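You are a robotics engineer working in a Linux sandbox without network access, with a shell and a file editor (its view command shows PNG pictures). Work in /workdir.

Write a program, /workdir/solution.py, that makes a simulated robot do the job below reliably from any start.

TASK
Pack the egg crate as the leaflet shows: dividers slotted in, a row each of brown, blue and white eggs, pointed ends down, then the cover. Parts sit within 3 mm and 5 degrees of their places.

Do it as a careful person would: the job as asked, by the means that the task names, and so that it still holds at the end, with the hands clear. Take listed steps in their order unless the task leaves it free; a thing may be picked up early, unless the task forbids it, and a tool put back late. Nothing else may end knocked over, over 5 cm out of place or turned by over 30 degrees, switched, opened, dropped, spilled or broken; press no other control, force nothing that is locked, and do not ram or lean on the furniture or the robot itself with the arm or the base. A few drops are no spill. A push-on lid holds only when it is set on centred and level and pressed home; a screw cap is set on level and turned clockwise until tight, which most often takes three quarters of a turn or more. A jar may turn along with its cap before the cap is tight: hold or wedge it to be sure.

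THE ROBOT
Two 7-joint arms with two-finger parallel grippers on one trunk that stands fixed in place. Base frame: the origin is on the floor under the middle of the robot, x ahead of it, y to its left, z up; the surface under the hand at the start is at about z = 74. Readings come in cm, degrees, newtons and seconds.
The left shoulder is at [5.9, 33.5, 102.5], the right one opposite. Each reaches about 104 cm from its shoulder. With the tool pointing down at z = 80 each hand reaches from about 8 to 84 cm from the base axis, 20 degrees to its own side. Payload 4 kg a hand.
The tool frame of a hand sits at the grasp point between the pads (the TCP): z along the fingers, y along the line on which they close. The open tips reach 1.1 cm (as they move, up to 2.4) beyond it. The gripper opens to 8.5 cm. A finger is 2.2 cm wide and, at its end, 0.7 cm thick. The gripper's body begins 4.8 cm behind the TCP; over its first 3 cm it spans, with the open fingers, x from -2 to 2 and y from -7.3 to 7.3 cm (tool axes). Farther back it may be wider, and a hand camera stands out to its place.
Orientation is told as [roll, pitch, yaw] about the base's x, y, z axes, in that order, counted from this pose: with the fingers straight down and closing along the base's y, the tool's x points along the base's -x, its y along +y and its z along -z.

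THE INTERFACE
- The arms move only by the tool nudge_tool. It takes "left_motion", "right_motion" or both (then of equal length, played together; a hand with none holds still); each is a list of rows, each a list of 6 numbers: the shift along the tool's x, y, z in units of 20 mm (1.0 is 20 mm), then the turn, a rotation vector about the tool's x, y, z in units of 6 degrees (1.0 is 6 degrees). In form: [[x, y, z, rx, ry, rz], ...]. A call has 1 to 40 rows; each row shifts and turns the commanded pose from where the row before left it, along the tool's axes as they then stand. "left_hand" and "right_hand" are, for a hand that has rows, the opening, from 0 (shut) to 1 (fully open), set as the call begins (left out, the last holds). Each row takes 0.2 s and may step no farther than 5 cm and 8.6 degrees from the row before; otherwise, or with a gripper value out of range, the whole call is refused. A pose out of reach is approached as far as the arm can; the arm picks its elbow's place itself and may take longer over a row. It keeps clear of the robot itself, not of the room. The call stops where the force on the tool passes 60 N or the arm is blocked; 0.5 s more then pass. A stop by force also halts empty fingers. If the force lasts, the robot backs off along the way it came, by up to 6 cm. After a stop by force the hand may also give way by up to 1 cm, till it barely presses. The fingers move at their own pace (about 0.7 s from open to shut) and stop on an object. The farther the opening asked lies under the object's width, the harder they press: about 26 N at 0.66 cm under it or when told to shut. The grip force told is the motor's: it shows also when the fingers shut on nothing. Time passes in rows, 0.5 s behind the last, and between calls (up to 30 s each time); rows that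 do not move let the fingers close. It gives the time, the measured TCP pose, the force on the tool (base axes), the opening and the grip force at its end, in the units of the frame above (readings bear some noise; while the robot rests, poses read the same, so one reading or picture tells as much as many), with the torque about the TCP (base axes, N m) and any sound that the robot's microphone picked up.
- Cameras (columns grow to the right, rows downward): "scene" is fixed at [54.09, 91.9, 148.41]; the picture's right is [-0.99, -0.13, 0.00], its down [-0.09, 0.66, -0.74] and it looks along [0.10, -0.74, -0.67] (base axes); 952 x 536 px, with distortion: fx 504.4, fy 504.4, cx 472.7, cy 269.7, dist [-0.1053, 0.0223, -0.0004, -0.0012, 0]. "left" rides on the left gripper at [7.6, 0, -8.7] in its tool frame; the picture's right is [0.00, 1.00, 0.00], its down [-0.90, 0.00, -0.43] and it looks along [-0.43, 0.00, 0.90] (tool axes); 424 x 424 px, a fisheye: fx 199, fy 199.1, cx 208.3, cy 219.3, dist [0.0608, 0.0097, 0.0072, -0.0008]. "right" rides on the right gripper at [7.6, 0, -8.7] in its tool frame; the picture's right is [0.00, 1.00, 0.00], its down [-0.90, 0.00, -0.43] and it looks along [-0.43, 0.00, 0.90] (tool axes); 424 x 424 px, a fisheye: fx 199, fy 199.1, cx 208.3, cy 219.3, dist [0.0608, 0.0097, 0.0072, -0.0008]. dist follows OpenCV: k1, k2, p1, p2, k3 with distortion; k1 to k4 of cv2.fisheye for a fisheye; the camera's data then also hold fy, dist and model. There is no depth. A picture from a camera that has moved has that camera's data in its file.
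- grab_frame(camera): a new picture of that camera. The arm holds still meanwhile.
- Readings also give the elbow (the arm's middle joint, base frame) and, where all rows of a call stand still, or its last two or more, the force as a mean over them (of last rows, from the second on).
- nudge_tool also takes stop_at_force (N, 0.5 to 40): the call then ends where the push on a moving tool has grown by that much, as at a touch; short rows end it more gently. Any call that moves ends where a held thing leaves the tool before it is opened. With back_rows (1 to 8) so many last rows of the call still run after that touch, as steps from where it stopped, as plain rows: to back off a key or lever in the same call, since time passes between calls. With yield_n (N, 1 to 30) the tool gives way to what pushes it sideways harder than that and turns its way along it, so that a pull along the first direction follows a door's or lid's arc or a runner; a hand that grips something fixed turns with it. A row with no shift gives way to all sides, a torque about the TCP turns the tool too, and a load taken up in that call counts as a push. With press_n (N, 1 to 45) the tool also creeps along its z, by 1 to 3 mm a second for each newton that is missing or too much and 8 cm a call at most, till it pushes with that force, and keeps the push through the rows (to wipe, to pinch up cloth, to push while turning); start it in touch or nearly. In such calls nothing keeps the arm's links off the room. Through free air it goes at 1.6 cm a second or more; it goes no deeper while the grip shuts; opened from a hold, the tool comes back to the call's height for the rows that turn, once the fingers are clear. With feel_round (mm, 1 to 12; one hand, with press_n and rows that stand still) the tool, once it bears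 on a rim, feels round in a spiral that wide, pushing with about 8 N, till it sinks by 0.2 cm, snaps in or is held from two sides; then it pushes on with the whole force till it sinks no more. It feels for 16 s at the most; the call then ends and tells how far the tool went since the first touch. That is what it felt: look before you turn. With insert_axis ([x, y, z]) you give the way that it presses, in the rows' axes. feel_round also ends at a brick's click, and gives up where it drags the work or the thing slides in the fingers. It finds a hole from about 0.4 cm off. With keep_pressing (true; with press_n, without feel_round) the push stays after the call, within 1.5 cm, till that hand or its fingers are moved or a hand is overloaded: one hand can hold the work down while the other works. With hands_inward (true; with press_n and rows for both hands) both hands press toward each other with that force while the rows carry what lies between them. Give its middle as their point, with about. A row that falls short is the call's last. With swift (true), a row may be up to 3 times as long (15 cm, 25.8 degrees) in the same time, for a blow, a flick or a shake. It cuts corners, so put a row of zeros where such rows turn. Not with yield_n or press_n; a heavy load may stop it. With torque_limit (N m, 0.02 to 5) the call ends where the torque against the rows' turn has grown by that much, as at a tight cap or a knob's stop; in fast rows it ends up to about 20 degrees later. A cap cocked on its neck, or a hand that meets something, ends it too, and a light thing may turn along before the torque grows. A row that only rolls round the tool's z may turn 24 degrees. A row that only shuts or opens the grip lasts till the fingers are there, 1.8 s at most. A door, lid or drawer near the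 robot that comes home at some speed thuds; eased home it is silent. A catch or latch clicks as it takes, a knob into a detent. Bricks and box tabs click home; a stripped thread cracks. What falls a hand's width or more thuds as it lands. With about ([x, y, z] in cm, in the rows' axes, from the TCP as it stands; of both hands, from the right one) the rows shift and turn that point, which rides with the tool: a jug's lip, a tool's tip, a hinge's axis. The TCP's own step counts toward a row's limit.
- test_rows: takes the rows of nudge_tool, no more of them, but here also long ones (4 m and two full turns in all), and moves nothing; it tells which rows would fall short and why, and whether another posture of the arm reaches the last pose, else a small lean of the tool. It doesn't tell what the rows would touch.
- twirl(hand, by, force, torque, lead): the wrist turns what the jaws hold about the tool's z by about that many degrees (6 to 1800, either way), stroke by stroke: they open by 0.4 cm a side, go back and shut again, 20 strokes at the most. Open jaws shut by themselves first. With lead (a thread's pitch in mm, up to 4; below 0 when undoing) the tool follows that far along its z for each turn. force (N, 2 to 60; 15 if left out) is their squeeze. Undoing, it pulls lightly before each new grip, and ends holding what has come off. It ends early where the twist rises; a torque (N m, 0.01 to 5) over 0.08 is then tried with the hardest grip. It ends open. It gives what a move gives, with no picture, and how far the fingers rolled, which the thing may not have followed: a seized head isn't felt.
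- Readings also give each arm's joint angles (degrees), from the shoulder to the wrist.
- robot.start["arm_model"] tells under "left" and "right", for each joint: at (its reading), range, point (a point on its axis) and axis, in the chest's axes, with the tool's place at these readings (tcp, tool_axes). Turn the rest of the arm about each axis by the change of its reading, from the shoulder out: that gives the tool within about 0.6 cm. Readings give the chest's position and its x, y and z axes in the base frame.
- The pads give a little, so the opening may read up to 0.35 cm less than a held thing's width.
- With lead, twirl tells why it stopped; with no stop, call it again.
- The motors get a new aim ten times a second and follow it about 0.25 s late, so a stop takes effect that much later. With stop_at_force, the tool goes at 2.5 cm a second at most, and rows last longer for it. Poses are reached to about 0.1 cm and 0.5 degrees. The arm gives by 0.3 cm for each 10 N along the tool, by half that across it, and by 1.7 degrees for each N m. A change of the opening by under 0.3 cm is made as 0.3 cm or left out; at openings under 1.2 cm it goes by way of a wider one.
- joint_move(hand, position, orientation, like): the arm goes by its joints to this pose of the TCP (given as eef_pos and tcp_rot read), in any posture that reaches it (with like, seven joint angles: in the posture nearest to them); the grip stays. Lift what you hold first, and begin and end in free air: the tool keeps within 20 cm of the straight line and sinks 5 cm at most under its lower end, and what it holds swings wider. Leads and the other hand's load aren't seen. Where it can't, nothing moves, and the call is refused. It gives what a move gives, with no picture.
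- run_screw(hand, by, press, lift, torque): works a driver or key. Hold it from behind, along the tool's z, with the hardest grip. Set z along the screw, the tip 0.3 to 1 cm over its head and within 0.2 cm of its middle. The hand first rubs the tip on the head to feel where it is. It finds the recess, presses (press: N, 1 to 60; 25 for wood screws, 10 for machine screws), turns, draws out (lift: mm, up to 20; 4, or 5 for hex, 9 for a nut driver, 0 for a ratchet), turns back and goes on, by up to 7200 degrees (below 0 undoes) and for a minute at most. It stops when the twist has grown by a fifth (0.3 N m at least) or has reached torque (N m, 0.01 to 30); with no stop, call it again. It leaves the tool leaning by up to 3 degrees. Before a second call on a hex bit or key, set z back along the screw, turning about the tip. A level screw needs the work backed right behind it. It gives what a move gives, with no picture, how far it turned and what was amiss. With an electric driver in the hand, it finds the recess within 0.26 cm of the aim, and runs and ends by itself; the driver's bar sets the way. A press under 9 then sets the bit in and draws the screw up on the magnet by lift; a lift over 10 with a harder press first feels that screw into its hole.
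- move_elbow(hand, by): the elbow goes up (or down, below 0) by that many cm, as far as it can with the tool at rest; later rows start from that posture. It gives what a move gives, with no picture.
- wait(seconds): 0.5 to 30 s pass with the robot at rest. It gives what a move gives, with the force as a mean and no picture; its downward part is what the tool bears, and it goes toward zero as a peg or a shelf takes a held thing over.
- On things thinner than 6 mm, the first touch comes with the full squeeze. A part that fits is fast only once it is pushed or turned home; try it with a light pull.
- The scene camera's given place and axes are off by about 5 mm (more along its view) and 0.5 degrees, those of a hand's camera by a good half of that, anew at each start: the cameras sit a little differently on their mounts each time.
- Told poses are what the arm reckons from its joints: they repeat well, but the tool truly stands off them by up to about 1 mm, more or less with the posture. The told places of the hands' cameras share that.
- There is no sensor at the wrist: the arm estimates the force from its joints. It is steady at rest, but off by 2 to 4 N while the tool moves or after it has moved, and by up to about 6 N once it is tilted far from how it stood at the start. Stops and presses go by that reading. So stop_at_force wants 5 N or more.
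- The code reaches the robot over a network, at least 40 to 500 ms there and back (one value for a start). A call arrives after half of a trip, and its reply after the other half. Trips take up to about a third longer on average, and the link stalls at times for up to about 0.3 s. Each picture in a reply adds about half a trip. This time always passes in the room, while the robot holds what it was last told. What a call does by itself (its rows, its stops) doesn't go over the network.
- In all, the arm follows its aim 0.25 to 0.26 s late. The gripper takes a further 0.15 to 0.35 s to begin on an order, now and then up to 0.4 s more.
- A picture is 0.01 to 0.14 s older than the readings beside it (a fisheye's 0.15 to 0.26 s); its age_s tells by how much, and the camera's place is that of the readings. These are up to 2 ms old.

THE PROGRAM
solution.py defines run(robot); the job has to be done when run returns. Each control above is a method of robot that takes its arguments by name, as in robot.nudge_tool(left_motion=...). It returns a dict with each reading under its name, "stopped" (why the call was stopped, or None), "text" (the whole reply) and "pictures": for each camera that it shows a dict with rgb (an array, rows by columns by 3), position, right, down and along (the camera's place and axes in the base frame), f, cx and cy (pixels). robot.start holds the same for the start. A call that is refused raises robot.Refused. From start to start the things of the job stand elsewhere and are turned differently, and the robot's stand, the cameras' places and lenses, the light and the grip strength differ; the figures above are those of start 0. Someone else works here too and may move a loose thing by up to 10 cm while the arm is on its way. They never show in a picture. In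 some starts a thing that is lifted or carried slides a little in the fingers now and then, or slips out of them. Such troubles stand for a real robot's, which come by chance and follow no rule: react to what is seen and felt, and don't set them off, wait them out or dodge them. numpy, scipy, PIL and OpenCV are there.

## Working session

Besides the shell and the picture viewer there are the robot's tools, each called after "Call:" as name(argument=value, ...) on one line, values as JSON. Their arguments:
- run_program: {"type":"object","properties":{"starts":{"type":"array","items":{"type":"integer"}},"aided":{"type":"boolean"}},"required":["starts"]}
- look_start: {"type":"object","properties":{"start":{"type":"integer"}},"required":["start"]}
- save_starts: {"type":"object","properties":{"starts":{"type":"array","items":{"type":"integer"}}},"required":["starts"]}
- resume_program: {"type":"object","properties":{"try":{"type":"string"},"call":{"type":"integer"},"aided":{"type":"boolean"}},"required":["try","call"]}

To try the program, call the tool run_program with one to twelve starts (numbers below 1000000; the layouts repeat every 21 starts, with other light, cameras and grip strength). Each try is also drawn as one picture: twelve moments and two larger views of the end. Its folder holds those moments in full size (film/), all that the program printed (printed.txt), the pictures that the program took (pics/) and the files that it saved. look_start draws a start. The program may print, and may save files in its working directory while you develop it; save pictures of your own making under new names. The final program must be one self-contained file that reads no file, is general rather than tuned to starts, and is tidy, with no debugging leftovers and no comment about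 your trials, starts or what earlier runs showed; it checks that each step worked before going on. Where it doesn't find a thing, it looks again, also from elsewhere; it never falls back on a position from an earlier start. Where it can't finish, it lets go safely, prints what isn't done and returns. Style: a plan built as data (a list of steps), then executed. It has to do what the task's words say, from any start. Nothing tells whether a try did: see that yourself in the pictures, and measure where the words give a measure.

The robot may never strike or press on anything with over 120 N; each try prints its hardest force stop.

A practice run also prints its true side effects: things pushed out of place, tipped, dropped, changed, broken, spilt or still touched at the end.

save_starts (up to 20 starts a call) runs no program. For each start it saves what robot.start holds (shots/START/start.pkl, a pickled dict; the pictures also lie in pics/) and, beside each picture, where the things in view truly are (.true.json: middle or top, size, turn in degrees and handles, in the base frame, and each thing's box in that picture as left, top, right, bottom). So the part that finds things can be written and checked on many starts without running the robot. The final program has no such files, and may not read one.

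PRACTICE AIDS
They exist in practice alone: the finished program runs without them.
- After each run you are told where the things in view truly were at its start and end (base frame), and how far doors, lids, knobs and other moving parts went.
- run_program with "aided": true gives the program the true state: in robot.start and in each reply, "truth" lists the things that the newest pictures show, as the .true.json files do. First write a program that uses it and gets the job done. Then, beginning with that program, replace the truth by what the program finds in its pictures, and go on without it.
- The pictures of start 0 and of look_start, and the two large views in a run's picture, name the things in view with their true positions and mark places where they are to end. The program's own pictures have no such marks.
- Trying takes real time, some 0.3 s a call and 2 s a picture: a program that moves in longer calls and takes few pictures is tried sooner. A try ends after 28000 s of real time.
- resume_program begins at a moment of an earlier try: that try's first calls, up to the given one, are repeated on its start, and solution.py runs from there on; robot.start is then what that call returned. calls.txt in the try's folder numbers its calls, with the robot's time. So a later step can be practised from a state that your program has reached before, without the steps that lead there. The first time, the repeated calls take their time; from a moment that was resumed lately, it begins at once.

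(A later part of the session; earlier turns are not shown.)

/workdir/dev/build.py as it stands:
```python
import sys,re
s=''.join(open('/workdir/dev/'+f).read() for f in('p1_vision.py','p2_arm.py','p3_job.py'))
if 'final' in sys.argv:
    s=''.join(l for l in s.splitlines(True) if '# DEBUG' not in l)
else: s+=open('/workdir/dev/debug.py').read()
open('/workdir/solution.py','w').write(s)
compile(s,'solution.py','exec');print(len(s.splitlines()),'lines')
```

```bash
cd /workdir; cat dev/p2_arm.py; sed -n 1,330p dev/p3_job.py
```

```text
# --------------------------------------------------------------------- arms

FULL_OPENING = 8.5
ARM_LENGTH = 73.3
WRIST_TO_TCP = 31.0
TOOL_AT_REST = np.diag([-1.0, 1.0, -1.0])
STILL = [[0.0] * 6]


class Mishap(Exception):
    """Something went otherwise than planned; the step is taken up again from what can be seen."""


def leaning(azimuth, tilt):
    """Tool axes with the fingers leaning from straight down toward an azimuth, camera on top."""
    return turn([0, 0, azimuth]) @ turn([0, -tilt, 0]) @ np.diag([1.0, -1.0, -1.0])


def rows_between(start, goal, step):
    """Rows of nudge_tool that lead straight from one pose to another."""
    spin = turn_of(start.R.T @ goal.R)
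    count = int(max(np.linalg.norm(goal.p - start.p) / step, np.linalg.norm(spin) / 7.5)) + 1
    shift = (goal.p - start.p) / count
    return [[*(shift @ start.R @ turn(spin * i / count) / 2).tolist(), *(spin / count / 6).tolist()]
            for i in range(count)]


class Arm:
    """One arm with its hand camera.

    aim is the pose last ordered and pose the one measured. held is the part in the hand, held_pose
    its pose in the tool's frame, width its width between the pads and taken_at the pose in which
    it was grasped. failures are the poses that the hand did not get to.
    """

    def __init__(self, robot, side):
        self.robot, self.side, self.camera = robot, side, Camera()
        start = robot.start
        self.shoulder = np.add(start["chest position"],
                               np.dot(start["arm_model"][side]["point"][1], start["chest axes"]))
        self.read(start)
        self.aim = self.pose
        self.held = self.held_pose = self.width = self.taken_at = None
        self.failures = []

    @property
    def grip(self):
        return Grip(0, self.held_pose.inverse(), self.width)

    def read(self, reply):
        angles = Rotation.from_euler("xyz", reply[self.side + "_tcp_rot"], degrees=True)
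        self.pose = Pose(reply[self.side + "_eef_pos"], angles.as_matrix() @ TOOL_AT_REST)
        self.opening = reply[self.side + "_opening"]
        self.squeeze = reply[self.side + "_gripper_force"]
        self.joints = reply[self.side + "_joint angles"]
        self.force = np.array(reply[self.side + "_ft_force"])  # DEBUG

    def spare_reach(self, pose):
        return ARM_LENGTH - np.linalg.norm(pose([0, 0, -WRIST_TO_TCP]) - self.shoulder)

    def is_at(self, goal, shift, angle):
        return (abs(goal.p - self.pose.p).max() <= shift
                and abs(turn_of(goal.R @ self.pose.R.T)).max() <= angle)

    def failures_at(self, pose):
        return sum(np.linalg.norm((pose.p - failed.p)[:2]) < 1.5
                   and np.linalg.norm(turn_of(pose.R @ failed.R.T)) < 6 for failed in self.failures)

    def vantage(self, point, height=24.0):
        """A pose from which the camera looks down on a point, or as near to it as the arm reaches."""
        point = np.clip(point, (42, -55, 0), (90, 65, 0))
        toward = heading(point - self.shoulder)
        for back, tilt in itertools.product(range(3, 60, 3), (25, 35)):
            pose = Pose(point + turn(toward * UP) @ [-back, 0, TABLE_Z + height], leaning(toward, tilt))
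            if self.spare_reach(pose) > 2:
                break
        return pose

    def play(self, rows, opening=None, **options):
        """Run rows and tell whether they were stopped."""
        if opening is not None:
            options[self.side + "_hand"] = float(np.clip(opening / FULL_OPENING, 0, 1))
        for first in range(0, len(rows), 40):
            reply = self.robot.nudge_tool(**{self.side + "_motion": rows[first:first + 40]}, **options)
            self.read(reply)
            if reply["stopped"]:
                self.aim = self.pose
                return True
        return False

    def move(self, *goals, step=3.5, opening=None, **options):
        """Go through poses, come to rest and tell whether something stopped the way."""
        rows = []
        for goal in goals:
            swing = goal.yaw - self.aim.yaw
            if abs(swing) > 150 and abs(self.aim.yaw) < 170:
                midway = Pose((goal.p + self.aim.p) / 2, turn(swing / 2 * UP) @ self.aim.R)
                rows += rows_between(self.aim, midway, step)
                self.aim = midway
            rows += rows_between(self.aim, goal, step)
            self.aim = goal
        stopped = self.play(rows + 2 * STILL, opening, **options)
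        if not self.is_at(self.aim, 0.5, 2):
            self.aim = self.pose
        if self.held:
            self.held.pose = self.pose @ self.held_pose
        return stopped

    def steer(self, *goals, exact=False, **options):
        """Go through free air, and correct the last pose by what is measured."""
        tolerance = (0.075, 0.32) if exact else (0.25, 0.8)
        for _ in range(3):
            if self.move(*goals, **options):
                raise Mishap("the %s arm was stopped on its way" % self.side)
            goals = goals[-1:]
            if self.is_at(goals[0], *tolerance):
                return
            self.aim = self.pose
        if not self.is_at(goals[0], 0.25, 0.8):
            self.failures.append(goals[0])
            raise Mishap("the %s arm does not get there" % self.side)

    def set_opening(self, opening):
        self.play(5 * STILL, opening)

    def grasp(self, part, grip, squeeze):
        """Shut the jaws on a part, which brings it to the middle between them."""
        self.set_opening(grip.width - squeeze)
        part.on, self.held, self.width, self.taken_at = self, part, grip.width, self.pose
        self.held_pose = grip.pose.inverse()
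        self.held_pose.p += (self.pose.inverse()(part.pose.p) - self.held_pose.p) * (1, 0, 1)

    def rise_to(self, z):
        if self.aim.p[2] < z - 0.5:
            self.move(self.aim.shifted((z - self.aim.p[2]) * UP), step=2.0)

    def face_table(self):
        """Turn the hand from its first pose to its home, the way round that the wrist allows."""
        quarter = 90 if (self.side == "left") == (self.joints[6] > 0) else -90
        self.move(Pose(HOME[self.side].p, turn(quarter * UP) @ self.pose.R))
        self.withdraw()

    def withdraw(self):
        """Go home; by the joints if the straight way falls short or leaves the wrist bent backward."""
        home = HOME[self.side]
        self.rise_to(TABLE_Z + 12)
        self.move(home, step=4.5)
        if self.joints[5] < 0 or not self.is_at(home, 1.5, 5):
            angles = Rotation.from_matrix(home.R @ TOOL_AT_REST).as_euler("xyz", degrees=True)
            with contextlib.suppress(self.robot.Refused):
                note("   !! joint move from", self.joints)  # DEBUG
                self.read(self.robot.joint_move(hand=self.side, position=home.p.tolist(),
                                                orientation=angles.tolist(), like=HOME_POSTURE))
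                note("   !! joint move to", self.joints)  # DEBUG
            self.aim = self.pose
        if not self.is_at(home, 5, 20):
            raise Mishap("the %s arm does not get home" % self.side)

    def look(self):
        picture = self.robot.grab_frame(camera=self.side)["pictures"][self.side]
        return View(picture, self.camera, self.pose, self.opening)


# --------------------------------------------------------------------- plan

Step = namedtuple("Step", "name kind seat")
DIVIDER_SEAT_Z = FLOOR_Z + DIVIDER_HEIGHT / 2

# Seats are given in the crate's frame: x runs to the robot's right and y away from it.
PLAN = [
    Step("far long divider", "long", flat_pose([0, PITCH / 2, DIVIDER_SEAT_Z], 0)),
    Step("near long divider", "long", flat_pose([0, -PITCH / 2, DIVIDER_SEAT_Z], 0)),
    Step("middle short divider", "short", flat_pose([0, 0, DIVIDER_SEAT_Z], 90)),
    Step("right short divider", "short", flat_pose([PITCH, 0, DIVIDER_SEAT_Z], 90)),
    Step("left short divider", "short", flat_pose([-PITCH, 0, DIVIDER_SEAT_Z], 90)),
    *(Step("%s egg %d" % (colour, column + 1), colour,
           Pose([(column - 1.5) * PITCH, row * PITCH, EGG_SEAT_Z]))
      for colour, row, columns in (("brown", 1, (1, 0, 2, 3)),
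                                   ("blue", 0, (2, 3, 1, 0)),
                                   ("white", -1, (1, 0, 2, 3))) for column in columns),
    Step("cover", "cover", Pose([0, 0, LEDGE_Z])),
]
LAYERS = {"long": 0, "short": 1, **dict.fromkeys(EGG_COLOURS, 2), "cover": 3}

# How each kind of part is handled.
#   width: between the pads            wide, loose: extra opening to take it and to let it go
#   squeeze: jaws' aim under its width tilts: leans of the hand, the best first
#   turns: those that leave it alike   play: axes in which it may sit askew in the hand, and how far
#   backdrop: how far ahead of its seat the crate's floor is bare, to see its far end against
#   way_in: its poses on the way into the seat, as (ahead, up, pitch); a divider dips its far end
#           into the slot first, which leaves the other end more room
Handling = namedtuple("Handling", "width wide loose squeeze tilts turns play backdrop way_in")
DIVIDER_PLAY = ((0, 1, 2, 4, 5), (0.5, 0.1, 0.1, 1.0, 0.5))
HANDLING = {
    "long": Handling(0.4, 1.6, 1.1, 2.0, (15, 25, 5, 35), (0, 180), DIVIDER_PLAY, 8.7,
                     ((-0.15, 2.7, 2.5), (-0.15, 1.65, 2.5), (0.08, 1.65, 2.5), (0.08, 1.1, 0))),
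    "short": Handling(0.4, 1.6, 1.1, 2.0, (16, 24, 32, 40), (0, 180), DIVIDER_PLAY, 5.9,
                      ((-0.15, 2.7, 3), (-0.15, 1.65, 3), (0.04, 1.65, 3), (0.0, 1.1, 0))),
    "cover": Handling(1.7, 1.9, 1.5, 2.0, (10, 20, 0, 30, -10), (0,),
                      (range(6), (0.5, 0.1, 0.5, 1, 4, 1)), 0, ((0, 3.0, 0),)),
    **dict.fromkeys(EGG_COLOURS, Handling(4.3, 1.2, 0.55, 0.48, (35, 40, 28, 45), range(0, 360, 15),
                                          ((0, 1, 2), 0.5), 0, ((0, 1.6, 0),))),
}
LIFT = 7.0
NARROW = 0.55
DETOUR = 12.0
ROUNDS_PER_STEP = 20

HOME = {"left": Pose([48, 42, 98], leaning(0, 25)), "right": Pose([48, -32, 98], leaning(0, 25))}
HOME_POSTURE = [-50, 10, -50, 120, 15, 30, 0]
OVERVIEW = {"left": Pose([49, 30, 98], leaning(0, 25)), "right": Pose([49, -14, 98], leaning(0, 25))}

# Where each hand starts to search for what.
SEARCHES = {"left": (("crate", (68, 16)), ("cover", (68, 44)), ("long rack", (54, 32))),
            "right": (("tray", (68, -16)), ("short rack", (54, -6)))}

# Poses of the hand, from the middle of the crate, in which its camera is calibrated.
CALIBRATION = {
    "left": (((-4, 0, 11), 75, 12), ((-3, 0, 11), 40, 28), ((-3, 0, 18), 0, 25), ((-3, 0, 9), 0, 38),
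             ((-1, 0, 12), -50, 25), ((-3, 2, 12), -95, 15)),
    "right": (((-6, -5, 11), 0, 32), ((-5, -3, 18), 35, 35), ((-8, -8, 11), 35, 15),
              ((-3, -2, 10), 35, 42), ((-5, -4, 11), 75, 32)),
}

# Where shut fingers reach in behind the near wall to draw a thing nearer, and the slack they have.
HOOKS = {"crate": ((2.8, -6.2, 2.3), 0.6), "cover": ((0, -5.5, 3.6), 0.7)}
NEAR_ENOUGH_X, TOO_FAR_X = 72.0, 75.2
PULL, DRAG = 2.5, 1.6


# -------------------------------------------------------------------- grips

Grip = namedtuple("Grip", "cost pose width")


def grip_pose(kind, tilt, width=None, shallow=False):
    """Where the pads hold a part, in its frame, with the hand leaning along its x."""
    axes, tip = leaning(0, tilt), tip_reach(width or HANDLING[kind].width)
    if kind in EGG_COLOURS:
        return Pose(-axes @ [-0.45, 0, tip - (0.35 if shallow else 0.65)], axes)
    lowest = 5.5 if kind == "cover" else 0 if shallow else 0.1 - DIVIDER_HEIGHT / 2
    return Pose((lowest + 1.1 * abs(np.sin(np.radians(tilt)))) * UP - tip * axes[:, 2], axes)


@functools.lru_cache
def usual_grips(kind):
    how = HANDLING[kind]
    return [Grip(0.7 * rank, grip_pose(kind, tilt), how.width) for rank, tilt in enumerate(how.tilts)]


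@functools.lru_cache
def odd_grips(kind):
    """Grips for a part that lies astray: an egg from any side, a divider also by its edges."""
    width, rolls = HANDLING[kind].width, [turn([angle, 0, 0]) for angle in (90, -90)]
    if kind == "cover":
        return []
    if kind in EGG_COLOURS:
        grips = [Grip(3 + abs(wrap(tilt - 35)) / 10 + 4 * shallow, grip_pose(kind, tilt, shallow=shallow), width)
                 for tilt in range(-170, 181, 10) for shallow in (False, True)]
        for slant in (-90, -40, -20, 20, 40, 90):
            axes, points = turn([slant, 0, 0]), SHAPES[kind].points
            ends = points[[(points @ axes[:, 1]).argmin(), (points @ axes[:, 1]).argmax()]]
            middle, across = Pose(ends.mean(0), axes), (ends[1] - ends[0]) @ axes[:, 1]
            grips += [Grip(22 + abs(slant) / 10, middle @ grip_pose(kind, tilt, across, True), across)
                      for tilt in (range(-170, 181, 10) if abs(slant) < 90 else [0])]
        return grips
    end, grips = int(SHAPES[kind].high.max()) - 1, []
    for x, tilt in itertools.product(range(-end, end + 1), (0, 15, 30)):
        cost, along = 3 + abs(x) / 4 + tilt / 15, Pose([x, 0, 0])
        grips += [Grip(cost + 2 * shallow, along @ grip_pose(kind, tilt, shallow=shallow), width)
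                  for shallow in (False, True)]
        if abs(x) >= 3 and min(abs(notch - x + tilt / 50) for notch in NOTCHES[kind][0]) > 1.3:
            grips += [Grip(cost, Pose(along.p, roll) @ grip_pose(kind, tilt, DIVIDER_HEIGHT, True),
                           DIVIDER_HEIGHT) for roll in rolls]
    return grips


def by_edges(kind, width):
    return kind in DIVIDERS and width == DIVIDER_HEIGHT


def place(holder, seat):
    """The pose of a seat in a holder; with no holder, the seat is a pose on the table."""
    return holder.pose @ seat if holder else seat


def holder_with_parts(kind, pose):
    holder = Thing(kind, pose)
    if kind == "tray":
        seats = [("white", [x, y, EGG_SEAT_Z]) for x, y in grid(TRAY_PITCH)]
    else:
        part, count = RACKS.get(kind, (None, 0))
        seats = [(part, [0, y, RACK_SEAT_Z]) for y in rack_seats(count)]
    return [holder] + [Thing(part, pose @ Pose(seat), holder) for part, seat in seats]


# -------------------------------------------------------------------- sight

class Table:
    """What is known about the things on the table, and the ways of finding it out."""

    def __init__(self, robot):
        self.arms = {side: Arm(robot, side) for side in ("left", "right")}
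        self.active = None
        self.things = []
        self.holders = {}

    @property
    def crate(self):
        return self.holders["crate"]

    def others(self, thing):
        return [t for t in self.things if t is not thing]

    def group(self, thing):
        """A thing that stands on the table, with all that it carries."""
        base = thing.on or thing
        return [base] + [t for t in self.things if t.on is base]

    def take_turn(self, arm):
        """Send the other arm home before this one works."""
        if self.active not in (None, arm):
            self.active.withdraw()
        self.active = arm
        return arm

    def nearer_arm(self, point):
        return self.take_turn(min(self.arms.values(), key=lambda a: np.linalg.norm(point - a.shoulder)))

    def agreement(self, group, view):
        """Fit a group to a picture and tell how well it agrees, from 0 to 1."""
        result = fit(group, [view], self.things)
        bare = view.bare_share(group, self.things)
        note("   agree", group[0].kind, group[0].pose, "%.2f/%d bare %.2f" % (result.share, result.expected, bare))  # DEBUG
        return (result.share - 2 * bare) * (result.expected >= 40)

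    def track(self, thing, view, radius=12):
        """Bring a thing's group up to date by a picture, searching round if it has been moved."""
        group = self.group(thing)
        level = Pose((view.camera.table_z - group[0].pose.p[2]) * UP)
        before = [level @ t.pose for t in group]

        def trial(motion):
            for t, pose in zip(group, before):
                t.pose = motion @ pose
            return self.agreement(group, view), [t.pose for t in group]

        trials = [trial(Pose())]
        if trials[0][0] < 0.55 and radius:
            for t, pose in zip(group, before):
                t.pose = pose
            places = search(group, view, radius, np.arange(-48, 49, 4), count=4)
            trials += [trial(motion) for _, motion in places]
        score, poses = max(trials, key=lambda t: t[0])
        for t, pose in zip(group, poses if score >= 0.4 else before):
            t.pose = pose
        return score >= 0.4

    def relocate(self, arm, thing):
        """Look for a thing from higher up and from several sides."""
        for shift in ((0, 0, 0), (-8, 0, 0), (0, 10, 0), (0, -10, 0)):
            arm.steer(arm.vantage(self.group(thing)[0].pose.p + shift))
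            if self.track(thing, arm.look(), radius=18):
                return
        raise Mishap("the %s is not to be seen" % self.group(thing)[0].kind)

    def sort_eggs(self, group, view):
        """Give each egg of the tray its colour and tell whether they make up the three rows."""
        colours = [view.egg_colour(egg, group) for egg in group[1:]]
        for egg, colour in zip(group[1:], colours):
            egg.kind, egg.shape = colour or "white", SHAPES[colour or "white"]
        return all(colours.count(colour) == 4 for colour in EGG_COLOURS)

    def discover(self, arm, view, kind, around):
        """Find a holder with its parts for the first time."""
        for attempt in range(5):
            group = holder_with_parts(kind, flat_pose([*around, TABLE_Z], -90))
            before, trials = [t.pose for t in group], []
            for _, motion in search(group, view, 22, np.arange(-60, 61, 4), any_egg=True, count=5):
                for t, pose in zip(group, before):
                    t.pose = motion @ pose
                if kind == "tray":
                    self.sort_eggs(group, view)
                trials.append((self.agreement(group, view), [t.pose for t in group]))
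            score, poses = max(trials, key=lambda t: t[0])
            for t, pose in zip(group, poses):
                t.pose = pose
            if score >= 0.35 and (kind != "tray" or self.sort_eggs(group, view)):
                self.things += group
                self.holders[kind] = group[0]
                return
            shift = turn(120 * attempt * UP) @ [-8, 0, 0]
            arm.steer(arm.vantage(np.array([*around, TABLE_Z]) + shift))
            view = arm.look()
        raise Mishap("the %s is not to be found" % kind)

    def tune_camera(self, arm):
        """Calibrate a hand camera on the crate; once more if the crate did not stay put meanwhile."""
        crate = self.crate
        for _ in range(4):
            views = []
            for offset, azimuth, tilt in CALIBRATION[arm.side]:
                pose = Pose(crate.pose.p + offset, leaning(azimuth, tilt))
                while arm.spare_reach(pose) < 1.5:
                    pose = pose.shifted(unit(arm.shoulder - pose.p) * (1, 1, 0))
                arm.steer(pose)
                views.append(arm.look())
                if not self.track(crate, views[-1]):
                    self.relocate(arm, crate)
            calibrate(arm.camera, views, crate)
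            twins = [Thing("crate", crate.pose) for _ in views]
            fits = [fit([twin], [view], []) for twin, view in zip(twins, views)]
            note("calibrated", arm.side, arm.camera.error, crate.pose, np.array([f.share for f in fits]), np.array([distance(t.pose, crate.pose) for t in twins]))  # DEBUG
            if all(f.good(0.55) and distance(t.pose, crate.pose) < 0.12 for f, t in zip(fits, twins)):
                return
            arm.camera.forget_errors()
        raise Mishap("the %s camera could not be calibrated" % arm.side)

    def survey(self):
        """Turn both hands to face the table, find everything and calibrate the cameras."""
        for arm in self.arms.values():
            arm.face_table()
        for side, searches in SEARCHES.items():
            arm = self.take_turn(self.arms[side])
            arm.steer(OVERVIEW[side])
            view = arm.look()
            for kind, around in searches:
                self.discover(arm, view, kind, around)
        for side in ("right", "left"):
            self.tune_camera(self.take_turn(self.arms[side]))

    def look_round(self, point, height):
        """Pictures of a place from above and from three sides."""
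        arm, views = self.nearer_arm(point), []
        arm.rise_to(TABLE_Z + height)
        for shift in ((0, 0, 0), (-3, 13, 0), (-13, 0, 0), (-3, -13, 0)):
            arm.steer(arm.vantage(point + shift, height), opening=FULL_OPENING)
            views.append(arm.look())
        return views

    def find(self, part):
        """Find out where and how a lost part lies, looking ever farther round its last place."""
        last, self.things = part.pose, self.others(part)
        try:
            for radius, shift in ((14, (0, 0, 0)), (28, (0, 0, 0)), (28, (-12, -20, 0)), (28, (-12, 20, 0))):
                part.pose = last.shifted(shift)
                for _ in range(3):
                    centre = part.pose
                    views = self.look_round(centre.p, 20 if part.kind == "cover" else 15)
                    for holder in self.holders.values():
                        if holder is not part and not holder.astray and distance(holder.pose, centre) < 22:
                            self.track(holder, views[0], radius=0)
                    if not recognise(part, views, self.things, radius):
                        break
                    if np.linalg.norm((part.pose.p - centre.p)[:2]) < 6:
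                        part.lost = False
                        return
            part.pose = last
            raise Mishap("it is not to be found")
        finally:
            self.things.append(part)

    def measure(self, part, view):
        """Refine the pose of a part that is about to be taken, and tell whether it is as expected."""
        before = part.pose
        if part.astray:
            result = fit([part], [view], self.things, (0, 1, 2), (4, 3, 2), 0.3)
            part.pose.p[2] = before.p[2]
            good = result.good(0.45) and distance(before, part.pose) < 0.45
        elif part.kind in EGG_COLOURS:
            result = fit([part], [view], self.things, (3, 4), (5, 3, 2), 10.0, EGG_PIVOT)
            good = result.good(0.6) and part.pose.tilt < 5 and view.egg_colour(part, self.things) == part.kind
            note("   tilt %.1f" % part.pose.tilt)  # DEBUG
            part.pose = Pose(part.pose.p, before.R)
        else:
            good = True
            if part.kind in DIVIDERS:
                overhang = view.overhang(part, TABLE)
                note("   overhang in rack %.2f" % overhang)  # DEBUG
                if overhang < np.inf:
                    ends = view.far_end(part, [[0, 0, 0], [overhang, 0, 0]])
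                    part.pose = part.pose.shifted(ends[1] - ends[0])
                good = overhang < np.inf and view.on_edge(part)
            result = fit([part], [view], self.things, reaches=(3, 2, 2), spread=(0.2, 0.1, 0.5))
        note("   measure", part.kind, part.pose, "%.2f/%d" % (result.share, result.expected), good)  # DEBUG
        return good

    def measure_held(self, arm, view):
        """See how the part really sits between the pads, and tell whether it can be placed so."""
        part = arm.held
        expected, trials = part.pose, []
```

```bash
cd /workdir; sed -n 330,810p dev/p3_job.py
```

```text
        expected, trials = part.pose, []
        free, spread = HANDLING[part.kind].play
        if part.kind in DIVIDERS:
            overhang = view.overhang(part, PALE)
            note("   overhang %.2f" % overhang)  # DEBUG
            if abs(overhang) > 0.25:
                return False
        for slide in (0,) if part.kind in DIVIDERS else (0, 0.7, 1.4):
            part.pose = expected.shifted(-slide * UP)
            result = fit([part], [view], self.things, free, (5, 3, 2, 2), spread)
            trials.append((result.share * (result.expected >= 15) - 0.02 * slide, part.pose))
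        score, part.pose = max(trials, key=lambda t: t[0])
        note("   in hand", (expected.inverse() @ part.pose).p, turn_of(expected.R.T @ part.pose.R), np.array([t[0] for t in trials]))  # DEBUG
        if part.kind in EGG_COLOURS and abs(part.pose.p[2] - expected.p[2]) < 0.4:
            part.pose.p[2] = expected.p[2]
        if score >= 0.4:
            arm.held_pose = view.tool.inverse() @ part.pose
        return score >= 0.4

    def sits_well(self, part, seat, views):
        """Whether pictures show a part in its seat of the crate. An egg that only leans is not lost."""
        seat = self.crate.pose @ seat
        if part.kind in EGG_COLOURS:
            part.pose = seat
            result = fit([part], views, self.things, (3, 4), (5, 3, 2), 10.0, EGG_PIVOT)
            note("   sits", part.kind, "t%.1f" % part.pose.tilt, "%.2f/%d %.2f" % (result.share, result.expected, result.closeness))  # DEBUG
            part.lost = not (result.good(0.6) and part.pose.tilt < 20
                             and views[0].egg_colour(part, self.things) == part.kind)
            return not part.lost and part.pose.tilt < 3.4
        if part.kind == "cover":
            part.pose = seat
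            result = fit([part], views, self.things, range(6), (6, 4, 3, 2), 1.0)
            part.lost = not (result.good(0.5) and distance(seat, part.pose) < 0.3 and part.pose.tilt < 2)
            note("   sits cover", seat.inverse() @ part.pose, "%.2f/%d" % (result.share, result.expected))  # DEBUG
        else:
            tops = part.pose(part.shape.core * (1, 0, 0) + DIVIDER_HEIGHT / 2 * UP)
            share = max(view.likeness(tops[None], DARK).mean() for view in views)
            note("   sits", part.kind, "%.2f" % share)  # DEBUG
            part.lost = share < 0.35
        return not part.lost


# ---------------------------------------------------------------------- job

class Job(Table):
    """The skills that carry out the plan."""

    def __init__(self, robot):
        super().__init__(robot)
        self.seated = {}
        self.reseated = Counter()
        self.in_doubt = False

    # Choosing

    def strain(self, arm, part, pads, opening):
        """The cost of having the hand at a pose; infinite where it cannot be."""
        lean, roll = np.degrees(np.arcsin(np.clip(pads.R[2, :2], -1, 1)))
        spare = min(arm.spare_reach(pads), arm.spare_reach(pads.shifted(LIFT * UP)))
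        if abs(pads.yaw) > 125 or pads.R[2, 2] > 0 or not -16 < lean < 61 or abs(roll) > 46 or spare < 0.3:
            return np.inf
        gap = least_gap(pads(hand_points(opening)), self.others(part))
        return np.inf if gap < -0.05 else (
            abs(pads.yaw - heading(pads.p - arm.shoulder)) / 100 + abs(roll) / 15 + max(2 - spare, 0)
            + 8 * max(0.4 - gap, 0) + 3 * arm.failures_at(pads))

    def stance(self, arm, part, target, grip, azimuth):
        """The best way to have a held part at a target, coming from an azimuth: cost and pose."""
        how, pivot, options = HANDLING[part.kind], target(EGG_PIVOT), []
        for angle in how.turns:
            pose = flat_pose(pivot, angle) @ target.shifted(-pivot)
            pads = pose @ grip.pose
            cost = self.strain(arm, part, pads, grip.width + how.loose)
            options.append((cost + abs(pads.yaw - azimuth) / 400, pose))
        return min(options, key=lambda option: option[0])

    def choose_part(self, step):
        """A part that lies astray, or else the one that stands like the seat, from left to right."""
        parts = [t for t in self.things if t.kind == step.kind and t not in self.seated.values()]
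        strays = [t for t in parts if t.astray]
        if strays:
            return min(strays, key=lambda t: distance(t.pose, self.crate.pose @ step.seat))
        parts.sort(key=lambda t: -t.pose.p[1])
        empty = sorted(s.seat.p[0] for s in PLAN if s.kind == step.kind and s.name not in self.seated)
        return parts[empty.index(step.seat.p[0])]

    def onward(self, arm, part, target, grip, azimuth):
        """The cost of going on with a part in a grip, and whether that leads straight to the target."""
        egg = part.kind in EGG_COLOURS
        fits = (not part.astray or (egg and grip.width == HANDLING[part.kind].width)
                or (part.kind in DIVIDERS and grip in usual_grips(part.kind)))
        cost = self.stance(arm, part, target, grip, azimuth)[0] if fits else np.inf
        if cost < DETOUR or not part.astray:
            return cost, True
        if egg or by_edges(part.kind, grip.width):
            return DETOUR + 3 * (part.kind == "long" and arm.side == "left"), False
        return DETOUR + self.stance(arm, part, place(*part.home), grip, azimuth)[0] / 3, False

    def choose_grip(self, part, target):
        """The best arm, turn of the part, grip and opening, and whether they serve at the target too."""
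        how, best = HANDLING[part.kind], (np.inf,)
        grips = usual_grips(part.kind) + (odd_grips(part.kind) if part.astray else [])
        for grip, arm in itertools.product(sorted(grips, key=lambda g: g.cost), self.arms.values()):
            base, ways = grip.cost + 0.3 * (arm is not self.active), []
            if base >= best[0]:
                continue
            for angle, extra in itertools.product(how.turns, (how.wide, NARROW)[:1 + part.astray]):
                pads = part.pose @ flat_pose([0, 0, 0], angle) @ grip.pose
                cost = self.strain(arm, part, pads, grip.width + extra) + 2.5 * (extra == NARROW)
                ways.append((base + cost, pads.yaw, angle, grip.width + extra))
            cost, azimuth, angle, opening = min(ways)
            if cost < best[0]:
                rest, direct = self.onward(arm, part, target, grip, azimuth)
                if cost + rest < best[0]:
                    best = (cost + rest, arm, angle, grip, opening, direct)
        if best[0] < np.inf: note("   option %.2f" % best[0], best[1].side, "turn", best[2], "grip %.1f" % best[3].cost, best[3].pose, best[4:], part.pose @ flat_pose([0, 0, 0], best[2]) @ best[3].pose)  # DEBUG
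        return best[1:]

    def choose_rest(self, arm):
        """Where to set the held part aside: its rack, its place on the table or a hole of the tray.

        An egg is stood as nearly upright as the grip allows, so that the next grip can do better.
        """
        part, grip = arm.held, arm.grip
        rests = [(0, *part.home)]
        if part.kind in EGG_COLOURS:
            tray, rests = self.holders["tray"], []
            upright = np.degrees(np.arctan2(grip.pose.R[2, 0], -grip.pose.R[2, 2]))
            for tilt, (x, y) in itertools.product({np.clip(upright, 0, 60), *range(0, 61, 15)}, grid(TRAY_PITCH)):
                axes = leaning(0, tilt) @ grip.pose.R.T
                seat = Pose([x, y, EGG_SEAT_Z] - (axes @ EGG_PIVOT) * (1, 1, 0), axes)
                seat.p[2] -= 0.4 * np.sin(np.radians(seat.tilt))
                if all(distance(tray.pose @ seat, t.pose) > 4.6 for t in self.others(part) if t is not tray):
                    rests.append((seat.tilt / 6 + (tray.pose @ seat).p[0] / 6, tray, seat))
        best = (np.inf,)
        for base, holder, seat in sorted(rests, key=lambda rest: rest[0]):
            if base < best[0]:
                cost = base + self.stance(arm, part, place(holder, seat), grip, arm.aim.yaw)[0]
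                best = min(best, (cost, holder, seat), key=lambda option: option[0])
        if best[0] == np.inf:
            raise Mishap("there is no place to set it aside")
        note("   rest %.1f" % best[0], best[2])  # DEBUG
        return best[1:]

    # Handling

    def lose(self, part):
        part.on, part.astray, part.lost = None, True, True

    def check_hold(self, arm):
        """Notice by the jaws that the part has left the hand."""
        note("   hold", arm.opening, arm.squeeze, arm.force)  # DEBUG
        if not (max(arm.width - 0.45, 0.12) < arm.opening < arm.width + 0.4 and arm.squeeze > 1.5):
            self.lose(arm.held)
            arm.held, self.in_doubt = None, True
            raise Mishap("it is not in the hand")

    def pick(self, arm, part, grip, opening):
        """Look at a part from above, take it and lift it."""
        expected, hover = part.pose, (part.pose @ grip.pose).shifted(LIFT * UP)
        arm.rise_to(hover.p[2])
        arm.steer(hover, opening=opening)
        view = arm.look()
        if not part.astray and not self.track(part, view):
            self.relocate(arm, part)
            raise Mishap("it was not where it had been")
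        if distance(expected, part.pose) > 1.2:
            raise Mishap("it has been moved")
        if not self.measure(part, view):
            self.lose(part)
            raise Mishap("it is not as expected")
        if part.kind == "cover" and not part.astray:
            part.home = (None, part.pose)
        goal = part.pose @ grip.pose
        sink = 0.55 * by_edges(part.kind, grip.width)
        arm.steer(goal.shifted(2.6 * UP), exact=True)
        if arm.move(goal.shifted(-sink * UP), step=0.5, stop_at_force=8) and arm.pose.p[2] > goal.p[2] + 0.3:
            arm.failures.append(goal)
            arm.move(goal.shifted(LIFT * UP))
            self.lose(part)
            raise Mishap("the fingers met something")
        arm.grasp(part, grip, HANDLING[part.kind].squeeze)
        try:
            self.check_hold(arm)
        except Mishap:
            arm.set_opening(opening)
            raise
        arm.move(goal.shifted(1.5 * UP), step=0.6) or arm.move(goal.shifted(LIFT * UP), step=2.0)
        self.check_hold(arm)

    def line_up(self, arm, holder, seat, careful):
        """Carry the held part over a seat and look; gives the part's pose in that seat."""
        part = arm.held
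        how = HANDLING[part.kind]

        def look_from(pose, at_part):
            arm.move(pose @ arm.held_pose.inverse(), step=3.0)
            self.check_hold(arm)
            view = arm.look()
            if at_part and not self.measure_held(arm, view) and careful:
                raise Mishap("it has shifted in the fingers")
            return view

        for _ in range(5):
            cost, target = self.stance(arm, part, place(holder, seat), arm.grip, arm.aim.yaw)
            if cost == np.inf:
                raise Mishap("its seat is out of reach")
            hover = target.shifted(LIFT * UP)
            if careful and how.backdrop:
                eye, end = arm.grip.pose(CAMERA_ON_TOOL), part.shape.high.max(0)
                seen_at = end[0] + (end[0] - eye[0]) * (LIFT + DIVIDER_HEIGHT) / (eye[2] - end[2])
                look_from(hover @ Pose([how.backdrop - seen_at, 0, 0]), True)
            view = look_from(hover, not how.backdrop)
            if holder:
                within = holder.pose.inverse() @ target
                if not self.track(holder, view):
                    self.relocate(arm, holder)
                    continue
                target = holder.pose @ within
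            if distance(target.shifted(LIFT * UP), part.pose) < 1.0:
                return target
        arm.failures.append(arm.aim)
        raise Mishap("it could not be lined up with its seat")

    def let_go(self, arm, holder, pose):
        part = arm.held
        arm.set_opening(arm.width + HANDLING[part.kind].loose)
        part.on, part.pose, part.astray, arm.held = holder, pose, False, None
        arm.move(arm.aim.shifted(LIFT * UP), step=1.5)

    def put(self, arm, seat):
        """Lower the held part into a seat of the crate."""
        how = HANDLING[arm.held.kind]
        for _ in range(3):
            target = self.line_up(arm, self.crate, seat, careful=True)
            grip = arm.grip.pose
            goal = target @ grip
            way = [target.stepped([ahead, 0, up, 0, pitch, 0]) @ grip for ahead, up, pitch in how.way_in]
            if not arm.move(goal.shifted(LIFT * UP), way[0], step=0.5, stop_at_force=10):
                arm.steer(way[0], exact=True)
                note("   entry", way[0].p - arm.pose.p, turn_of(way[0].R @ arm.pose.R.T))  # DEBUG
                arm.move(*way[1:], goal.shifted(-0.1 * UP), step=0.3, stop_at_force=8)
            note("   down", arm.pose.p - goal.p, arm.force)  # DEBUG
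            self.check_hold(arm)
            if arm.pose.p[2] - goal.p[2] < 0.3:
                return self.let_go(arm, self.crate, target)
            arm.move(goal.shifted(LIFT * UP), step=1.5)
        self.in_doubt = True
        raise Mishap("it does not go into its seat")

    def second_grip(self, giver, taker, pose):
        """The best grip by the faces on a divider that the other hand holds out by its edges."""
        part, options = giver.held, []
        how = HANDLING[part.kind]
        in_the_way = hand_shape(giver.width + how.wide)
        for grip, angle in itertools.product(odd_grips(part.kind), how.turns):
            grip = grip._replace(pose=flat_pose([0, 0, 0], angle) @ grip.pose)
            gap = in_the_way.distance((giver.held_pose @ grip.pose)(hand_points(how.width + how.wide))).min()
            if gap > 1 and not by_edges(part.kind, grip.width):
                cost = (grip.cost + 3 * max(3 - gap, 0) + self.strain(taker, part, pose @ grip.pose, how.width)
                        + self.stance(taker, part, place(*part.home), grip, 0)[0])
                options.append((cost, grip))
        cost, grip = min(options, key=lambda option: option[0], default=(np.inf, None))
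        note("   hand over %.1f" % cost, giver.grip.pose, grip and grip.pose, pose)  # DEBUG
        if cost == np.inf:
            raise Mishap("the other hand cannot take it")
        return grip

    def hand_over(self, giver):
        """Hold out a divider upright by its edges, so that the other hand can take it by its faces."""
        part, how = giver.held, HANDLING[giver.held.kind]
        taker = next(arm for arm in self.arms.values() if arm is not giver)
        inward = 1 if giver.side == "right" else -1
        half_way = Pose([63, 3 * inward, 95], leaning(35 * inward, 30))
        offer = Pose(half_way.p, leaning(35 * inward, 90) @ turn(-90 * np.sign(giver.held_pose.R[1, 2]) * UP))
        grip = self.second_grip(giver, taker, offer @ giver.held_pose)
        giver.rise_to(half_way.p[2])
        giver.steer(half_way, offer, exact=True, step=3.0)
        self.check_hold(giver)
        goal = part.pose @ grip.pose
        try:
            taker.rise_to(goal.p[2] + LIFT)
            taker.steer(goal.shifted(LIFT * UP), goal.shifted(2.6 * UP), exact=True, opening=how.width + 2.4)
            if taker.move(goal, step=0.5, stop_at_force=8) or not taker.is_at(goal, 0.3, 2):
                taker.failures.append(goal)
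                raise Mishap("the other hand does not get to it")
            taker.set_opening(0)
            note("   taker", taker.opening, taker.force, giver.force)  # DEBUG
            if not 0.2 < taker.opening < 0.6:
                raise Mishap("the other hand missed it")
        except Mishap:
            taker.set_opening(how.width + 2.4)
            taker.rise_to(goal.p[2] + LIFT)
            taker.withdraw()
            raise
        taker.grasp(part, grip, how.squeeze)
        giver.held = None
        giver.set_opening(giver.width + how.wide)
        giver.move(giver.aim.stepped([0, 0, -5, 0, 0, 0]), step=1.5)
        taker.rise_to(goal.p[2] + 10)
        giver.move(giver.aim.shifted([4, -9 * inward, 0]))
        return self.take_turn(taker)

    def set_aside(self, arm):
        """Put the held part down, however it sits in the fingers, to be taken anew."""
        self.check_hold(arm)
        part = arm.held
        if by_edges(part.kind, arm.width):
            arm = self.hand_over(arm)
        holder, seat = self.choose_rest(arm)
        arm.rise_to(TABLE_Z + 2 * LIFT)
        target = self.line_up(arm, holder, seat, careful=False)
        goal = target @ arm.grip.pose
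        if not arm.move(goal.shifted(LIFT * UP), goal.shifted(2.8 * UP), step=0.5, stop_at_force=10):
            arm.steer(goal.shifted(2.8 * UP), exact=True)
            arm.move(goal.shifted(-0.2 * UP), step=0.3, stop_at_force=8)
        note("   back down", arm.pose.p - goal.p, arm.force)  # DEBUG
        self.check_hold(arm)
        self.let_go(arm, holder, target)
        if part.kind in EGG_COLOURS:
            self.lose(part)

    def lay_down(self, arm):
        """Lower the held part where it was taken, till it bears on something, and let it go."""
        part, spot = arm.held, arm.taken_at
        arm.rise_to(spot.p[2] + LIFT)
        arm.move(spot.shifted(LIFT * UP))
        arm.move(Pose([*spot.p[:2], TABLE_Z], spot.R), step=0.5, stop_at_force=6)
        self.let_go(arm, None, part.pose)
        self.lose(part)

    def draw_nearer(self, thing):
        """Hook the shut fingers behind the near wall of the crate or the cover and draw it in."""
        tip, slack = HOOKS[thing.kind]
        arm = self.nearer_arm(thing.pose.p)
        self.relocate(arm, thing)
        away, axes = thing.pose.R[:, 1], leaning(thing.pose.yaw + 90, 20)
        hook = Pose(thing.pose(tip) - tip_reach(0) * axes[:, 2], axes)
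        arm.steer(hook.shifted(LIFT * UP), opening=0)
        if not arm.move(hook, step=0.5, stop_at_force=8):
            arm.move(hook.shifted(-away * (PULL + slack)), step=0.4, stop_at_force=25)
            arm.move(arm.aim.shifted(0.5 * away), step=0.4)
        arm.move(arm.aim.shifted(LIFT * UP), step=1.5)
        self.relocate(arm, thing)

    def drag_clear(self, part):
        """Press the shut fingers on a part that no grip gets at, and drag it to where it has more room."""
        def room(way):
            points = part.pose(part.shape.core) + way + UP
            gaps = [thing.shape.distance(thing.pose.inverse()(points)) for thing in self.others(part)]
            return np.minimum(np.min(gaps, axis=0), 2).mean() - 0.01 * way[0] * (part.pose.p[0] - 62) / 10

        way = max((turn(angle * UP) @ [DRAG, 0, 0] for angle in range(0, 360, 30)), key=room)
        points = part.pose(part.shape.points)
        near = np.linalg.norm((points - part.pose.p)[:, :2], axis=1) < 1.5
        top, options = np.array([*part.pose.p[:2], points[near, 2].max()]), []
        for arm, azimuth, tilt in itertools.product(self.arms.values(), range(-120, 121, 15), (5, 20, 35)):
            axes = leaning(azimuth, tilt)
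            touch = Pose(top + 1.1 * axes[2, 0] * UP - tip_reach(0) * axes[:, 2], axes)
            cost = sum(self.strain(arm, part, pads, 0) for pads in (touch, touch.shifted(way)))
            options.append((cost + tilt / 5, arm, touch))
        cost, arm, touch = min(options, key=lambda option: option[0])
        note("   drag %.1f" % cost, way, arm.side, touch, part.pose)  # DEBUG
        self.lose(part)
        if cost == np.inf:
            raise Mishap("no finger gets at it")
        self.take_turn(arm).rise_to(touch.p[2] + LIFT)
        arm.steer(touch.shifted(LIFT * UP), touch.shifted(2 * UP), opening=0)
        arm.move(touch.shifted(-0.3 * UP), step=0.4, stop_at_force=6)
        arm.move(arm.aim.shifted(way), step=0.2, press_n=7)
        note("   dragged", arm.pose, arm.force)  # DEBUG
        arm.move(arm.aim.shifted(LIFT * UP), step=1.5)

    # Carrying out the plan

    def inspect(self):
        """Look over the top layer in the crate; what does not sit well has to be done again."""
        note("INSPECT")  # DEBUG
        steps = [step for step in PLAN if step.name in self.seated]
        steps = [step for step in steps if LAYERS[step.kind] == LAYERS[steps[-1].kind]]
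        covered = "cover" in self.seated
        views = self.look_round(self.crate.pose.p, 17 if covered else 12)
        if not self.track(self.crate, views[0]):
            self.relocate(self.active, self.crate)
            raise Mishap("the crate has been moved")
        fit([self.crate] if covered else self.group(self.crate), views, self.things, reaches=(3, 2))
        for step in steps:
            part = self.seated[step.name]
            if not self.sits_well(part, step.seat, views):
                self.reseated[step.name] += 1
                if part.lost or self.reseated[step.name] <= 3:
                    print("%s: it does not sit well" % step.name)
                    part.on, part.astray = None, True
                    del self.seated[step.name]
        self.in_doubt = False

    def clear_up(self):
        """Deal with one thing that a mishap has left open, and tell whether there was one."""
        busy = [arm for arm in self.arms.values() if arm.held]
        lost = [thing for thing in self.things if thing.lost]
        if busy:
            self.set_aside(busy[0])
        elif lost:
            self.find(lost[0])
        elif self.in_doubt and not any(thing.astray for thing in self.things):
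            self.inspect()
        else:
            return False
        return True

    def bring_within_reach(self, part):
        if part.astray and part.kind not in HOOKS:
            return self.drag_clear(part)
        for thing in (part, self.crate):
            if thing.kind in HOOKS and thing.pose.tilt < 2 and thing.pose.p[0] > NEAR_ENOUGH_X:
                return self.draw_nearer(thing)
        self.relocate(self.active, self.crate)
        part.lost = part.astray
        raise Mishap("it is out of reach")

    def perform(self, step):
        """Take a part for a step and seat it; in a grip that is unfit for that, it is only taken."""
        if step.kind in DIVIDERS and self.crate.pose.p[0] > TOO_FAR_X:
            return self.draw_nearer(self.crate)
        part = self.choose_part(step)
        choice = self.choose_grip(part, self.crate.pose @ step.seat)
        if not choice:
            return self.bring_within_reach(part)
        arm, angle, grip, opening, direct = choice
        was_astray, part.pose = part.astray, part.pose @ flat_pose([0, 0, 0], angle)
        self.pick(self.take_turn(arm), part, grip, opening)
        if direct:
            self.put(arm, step.seat)
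            self.seated[step.name] = part
            view = arm.look()
            well = self.track(self.crate, view) and self.sits_well(part, step.seat, [view])
            part.lost = False
            self.in_doubt |= was_astray or not well or len(self.seated) >= len(PLAN) - 1

    def carry_out(self):
        """Work through the plan until all of it is done or one step has failed too often."""
        rounds = Counter()
        while self.in_doubt or len(self.seated) < len(PLAN):
            step = next((step for step in PLAN if step.name not in self.seated), PLAN[-1])
            rounds[step.name] += 1
            if rounds[step.name] > ROUNDS_PER_STEP:
                raise Mishap("gave up on the " + step.name)
            note("STEP", step.name)  # DEBUG
            try:
                if not self.clear_up():
                    self.perform(step)
            except Mishap as mishap:
                print("%s: %s" % (step.name, mishap))
                self.active.rise_to(TABLE_Z + LIFT)

    def leave(self):
        """Put down whatever is still held and take the hands clear."""
        for arm in self.arms.values():
            for action in (self.set_aside, self.lay_down):
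                with contextlib.suppress(Mishap):
                    if arm.held:
                        action(arm)
        for arm in self.arms.values():
            with contextlib.suppress(Mishap):
                arm.withdraw()


def run(robot):
    job = Job(robot)
    try:
        job.survey()
        job.carry_out()
    except (Mishap, robot.Refused) as trouble:
        print("Stopped:", trouble)
    finally:
        job.leave()
        left = [step.name for step in PLAN if step.name not in job.seated]
        print("Not done: " + ", ".join(left) if left else "The crate is packed.")
```

```bash
cd /workdir; python3 dev/build.py; cat dev/x_low.py; cat dev/debug.py | head -60; grep -h LOW runs/023_start*/notes.txt | cut -c1-200; cat dev/ed.py; cat dev/rp.py
```

```text
1839 lines
def run(robot):
    job = Job(robot); job.survey()
    tray = job.holders["tray"]
    views = job.look_round(tray.pose.p, 15); job.track(tray, views[0])
    arm = job.active
    for back, tilt in ((14, 50), (20, 50)):
        for az in (-40, 10, 60):
            pose = Pose(tray.pose.p + turn(az * UP) @ [-back, 0, 9.5], leaning(az, tilt))
            arm.move(pose); note("LOW", back, az, arm.is_at(pose, .3, 1), arm.spare_reach(pose), arm.joints); views.append(arm.look())
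    import pickle
    pickle.dump(([(v.picture, v.tool.p, v.tool.R) for v in views], arm.camera.__dict__, [(t.kind, t.pose.p, t.pose.R) for t in job.things]), open("low.pkl", "wb"))
    job.leave()


# DEBUG harness
import pickle, time, traceback, sys
np.set_printoptions(suppress=True, linewidth=220, precision=2)
Pose.__repr__ = lambda s: "<%.2f %.2f %.2f y%.1f t%.1f>" % (*s.p, s.yaw, s.tilt)
_LOG = []
_OUT = [None]
def note(*a):
    print(*a, file=_OUT[0] or sys.stdout, flush=True)
class _Recorder:
    def __init__(s, robot):
        s._r = robot; s.start = robot.start; s.Refused = robot.Refused; s.calls = []; s.n = 0
    def __getattr__(s, name):
        f = getattr(s._r, name)
        def call(**k):
            r = f(**k); s.calls.append((name, k, r))
            if r.get("stopped"): note("   !! call %d t=%s stopped: %s" % (len(s.calls), r.get("t"), r["stopped"]))
            extra = [l for l in r.get("text", "").split("\n") if l and not l.startswith(("t:", "left_", "right_", "chest", "truth", "left joints", "right joints")) and name != "grab_frame"]
            if extra and not r.get("stopped"): note("   .. call %d" % len(s.calls), " | ".join(extra)[:300])
            if name == "grab_frame": note("  [picture %d %s call %d]" % (s.n, k["camera"], len(s.calls))); s.n += 1
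            return r
        return call
_run = run
def run(robot):
    import builtins
    replay = getattr(robot, "is_replay", False) is True
    if not replay: _OUT[0] = open("notes.txt", "w")
    rec = _Recorder(robot)
    g = globals()
    g["print"] = lambda *a, **k: builtins.print(*a, **k) if "file" in k or replay else (builtins.print("PRINT", *a, file=_OUT[0], flush=True), "Not done" in str(a) and builtins.print(*a))
    try:
        _run(rec)
    except Exception:
        note(traceback.format_exc()); builtins.print('CRASH', traceback.format_exc().splitlines()[-1])
    finally:
        if not replay:
            for c in rec.calls:
                for p in c[2].get("pictures", {}).values():
                    p["rgb"] = cv2.imencode(".png", p["rgb"])[1]
            pickle.dump((rec.start, rec.calls), open("calls.pkl", "wb"))

# practice only: let go of the held part during its carry
_DROP = [None]
_play = Arm.play
def _play_with_drop(s, rows, opening=None, **options):
    if _DROP[0] is not None and s.held and len(rows) > 3 and abs(np.array(rows)[:, :3]).sum() > 3 and s.pose.p[2] > 81:
        k = int(_DROP[0] * (len(rows) - 2)); _DROP[0] = None; how = HANDLING[s.held.kind]
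        if k: _play(s, rows[:k])
        _play(s, (rows[k:] + 3 * STILL)[:3], how.width + 0.9)
        _play(s, 2 * STILL)
        _play(s, 4 * STILL, how.width - how.squeeze)
        s.aim = s.pose; note("   !! dropped on purpose at", s.pose)
        return True
    return _play(s, rows, opening, **options)
Arm.play = _play_with_drop
LOW 14 -40 True 18.794614432791683 [60.8, 55.2, 22.5, 86.6, 44.9, 48.2, -121.1]
LOW 14 10 True 43.62426932500999 [68.3, 80.9, 87.8, 137.1, 44.0, -75.7, -91.3]
LOW 14 60 True 24.26891190271209 [18.4, 72.6, 72.4, 99.0, 71.1, -107.4, -43.9]
LOW 20 -40 True 18.63683326687054 [81.7, 63.7, 51.3, 87.2, 8.4, 43.6, -98.3]
LOW 20 10 True 49.51691078882975 [-17.6, 59.0, -56.9, 145.0, 144.7, 75.8, -135.9]
LOW 20 60 True 25.017701566720127 [-55.3, 61.4, -49.0, 97.9, 163.4, -30.1, -78.2]
LOW 14 -40 True 21.437844769145755 [64.8, 53.6, 26.6, 93.6, 44.7, 43.8, -123.5]
LOW 14 10 True 46.27200697956818 [64.8, 70.5, 78.4, 142.0, 40.1, -71.8, -75.7]
LOW 14 60 True 25.86960574938069 [13.6, 66.0, 63.7, 102.2, 78.9, -100.8, -36.9]
LOW 20 -40 True 21.18299596450874 [85.3, 62.9, 53.7, 93.6, 6.5, 40.1, -97.6]
LOW 20 10 False 52.190799078700564 [76.8, 56.1, 60.8, 144.8, 15.2, -42.5, -65.0]
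LOW 20 60 False 26.32983779492053 [-17.5, 63.4, -62.8, 144.9, -40.8, -83.1, 46.5]
LOW 14 -40 True 21.13510631239641 [64.9, 54.3, 29.2, 92.7, 41.7, 42.2, -120.1]
LOW 14 10 True 45.385212758655925 [63.8, 73.0, 81.0, 140.4, 42.0, -73.9, -78.8]
LOW 14 60 True 24.62891135661969 [13.8, 68.0, 66.0, 99.9, 77.2, -102.8, -39.1]
LOW 20 -40 True 21.021110896933713 [84.6, 63.6, 55.2, 93.2, 3.9, 39.4, -94.3]
LOW 20 10 False 51.33486450892744 [73.7, 56.8, 62.4, 145.0, 19.8, -46.6, -65.8]
LOW 20 60 True 25.084004838575908 [-65.4, 72.8, -67.6, 97.7, 22.5, 33.0, 70.8]
p1,p2,p3='/workdir/dev/p1_vision.py','/workdir/dev/p2_arm.py','/workdir/dev/p3_job.py'
def sub(f,a,b,n=1):
    s=open(f).read();assert s.count(a)==n,(a,s.count(a));open(f,'w').write(s.replace(a,b))
def span(f,a,b,new):
    s=open(f).read();assert s.count(a)==1,(a,s.count(a));i=s.index(a);j=s.index(b,i+1);open(f,'w').write(s[:i]+new+s[j:])
"""replay helpers"""
import sys,pickle,glob,numpy as np,cv2
sys.path.insert(0,'/workdir');sys.path.insert(0,'/workdir/dev')
from mont import mont
def load(run):
    d=glob.glob('/workdir/runs/%s*'%run)[0] if not run.startswith('/') else run
    start,calls=pickle.load(open(d+'/calls.pkl','rb'))
    for c in calls:
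        for p in c[2].get('pictures',{}).values(): p['rgb']=cv2.imdecode(p['rgb'],1)
    return start,calls
def pics(calls): return [c[2]['pictures'][c[1]['camera']] for c in calls if c[0]=='grab_frame']
class End(BaseException): pass
class Replay:
    is_replay=True
    class Refused(Exception): pass
    def __init__(s,run): s.start,s.calls=load(run);s.i=0
    def __getattr__(s,name):
        def f(**k):
            if s.i>=len(s.calls) or s.calls[s.i][0]!=name: raise End(s.i)
            s.i+=1;return s.calls[s.i-1][2]
        return f
if __name__=='__main__':
    P=pics(load(sys.argv[1])[1]);ims=[]
    for i in [int(a) for a in sys.argv[4:]] or range(len(P)):
        im=np.ascontiguousarray(P[i]['rgb'][:,:,::-1]);cv2.putText(im,str(i),(4,20),0,.6,(0,255,255),1);ims.append(im)
    mont(ims,int(sys.argv[2]),'/tmp/m.png',float(sys.argv[3]))
```

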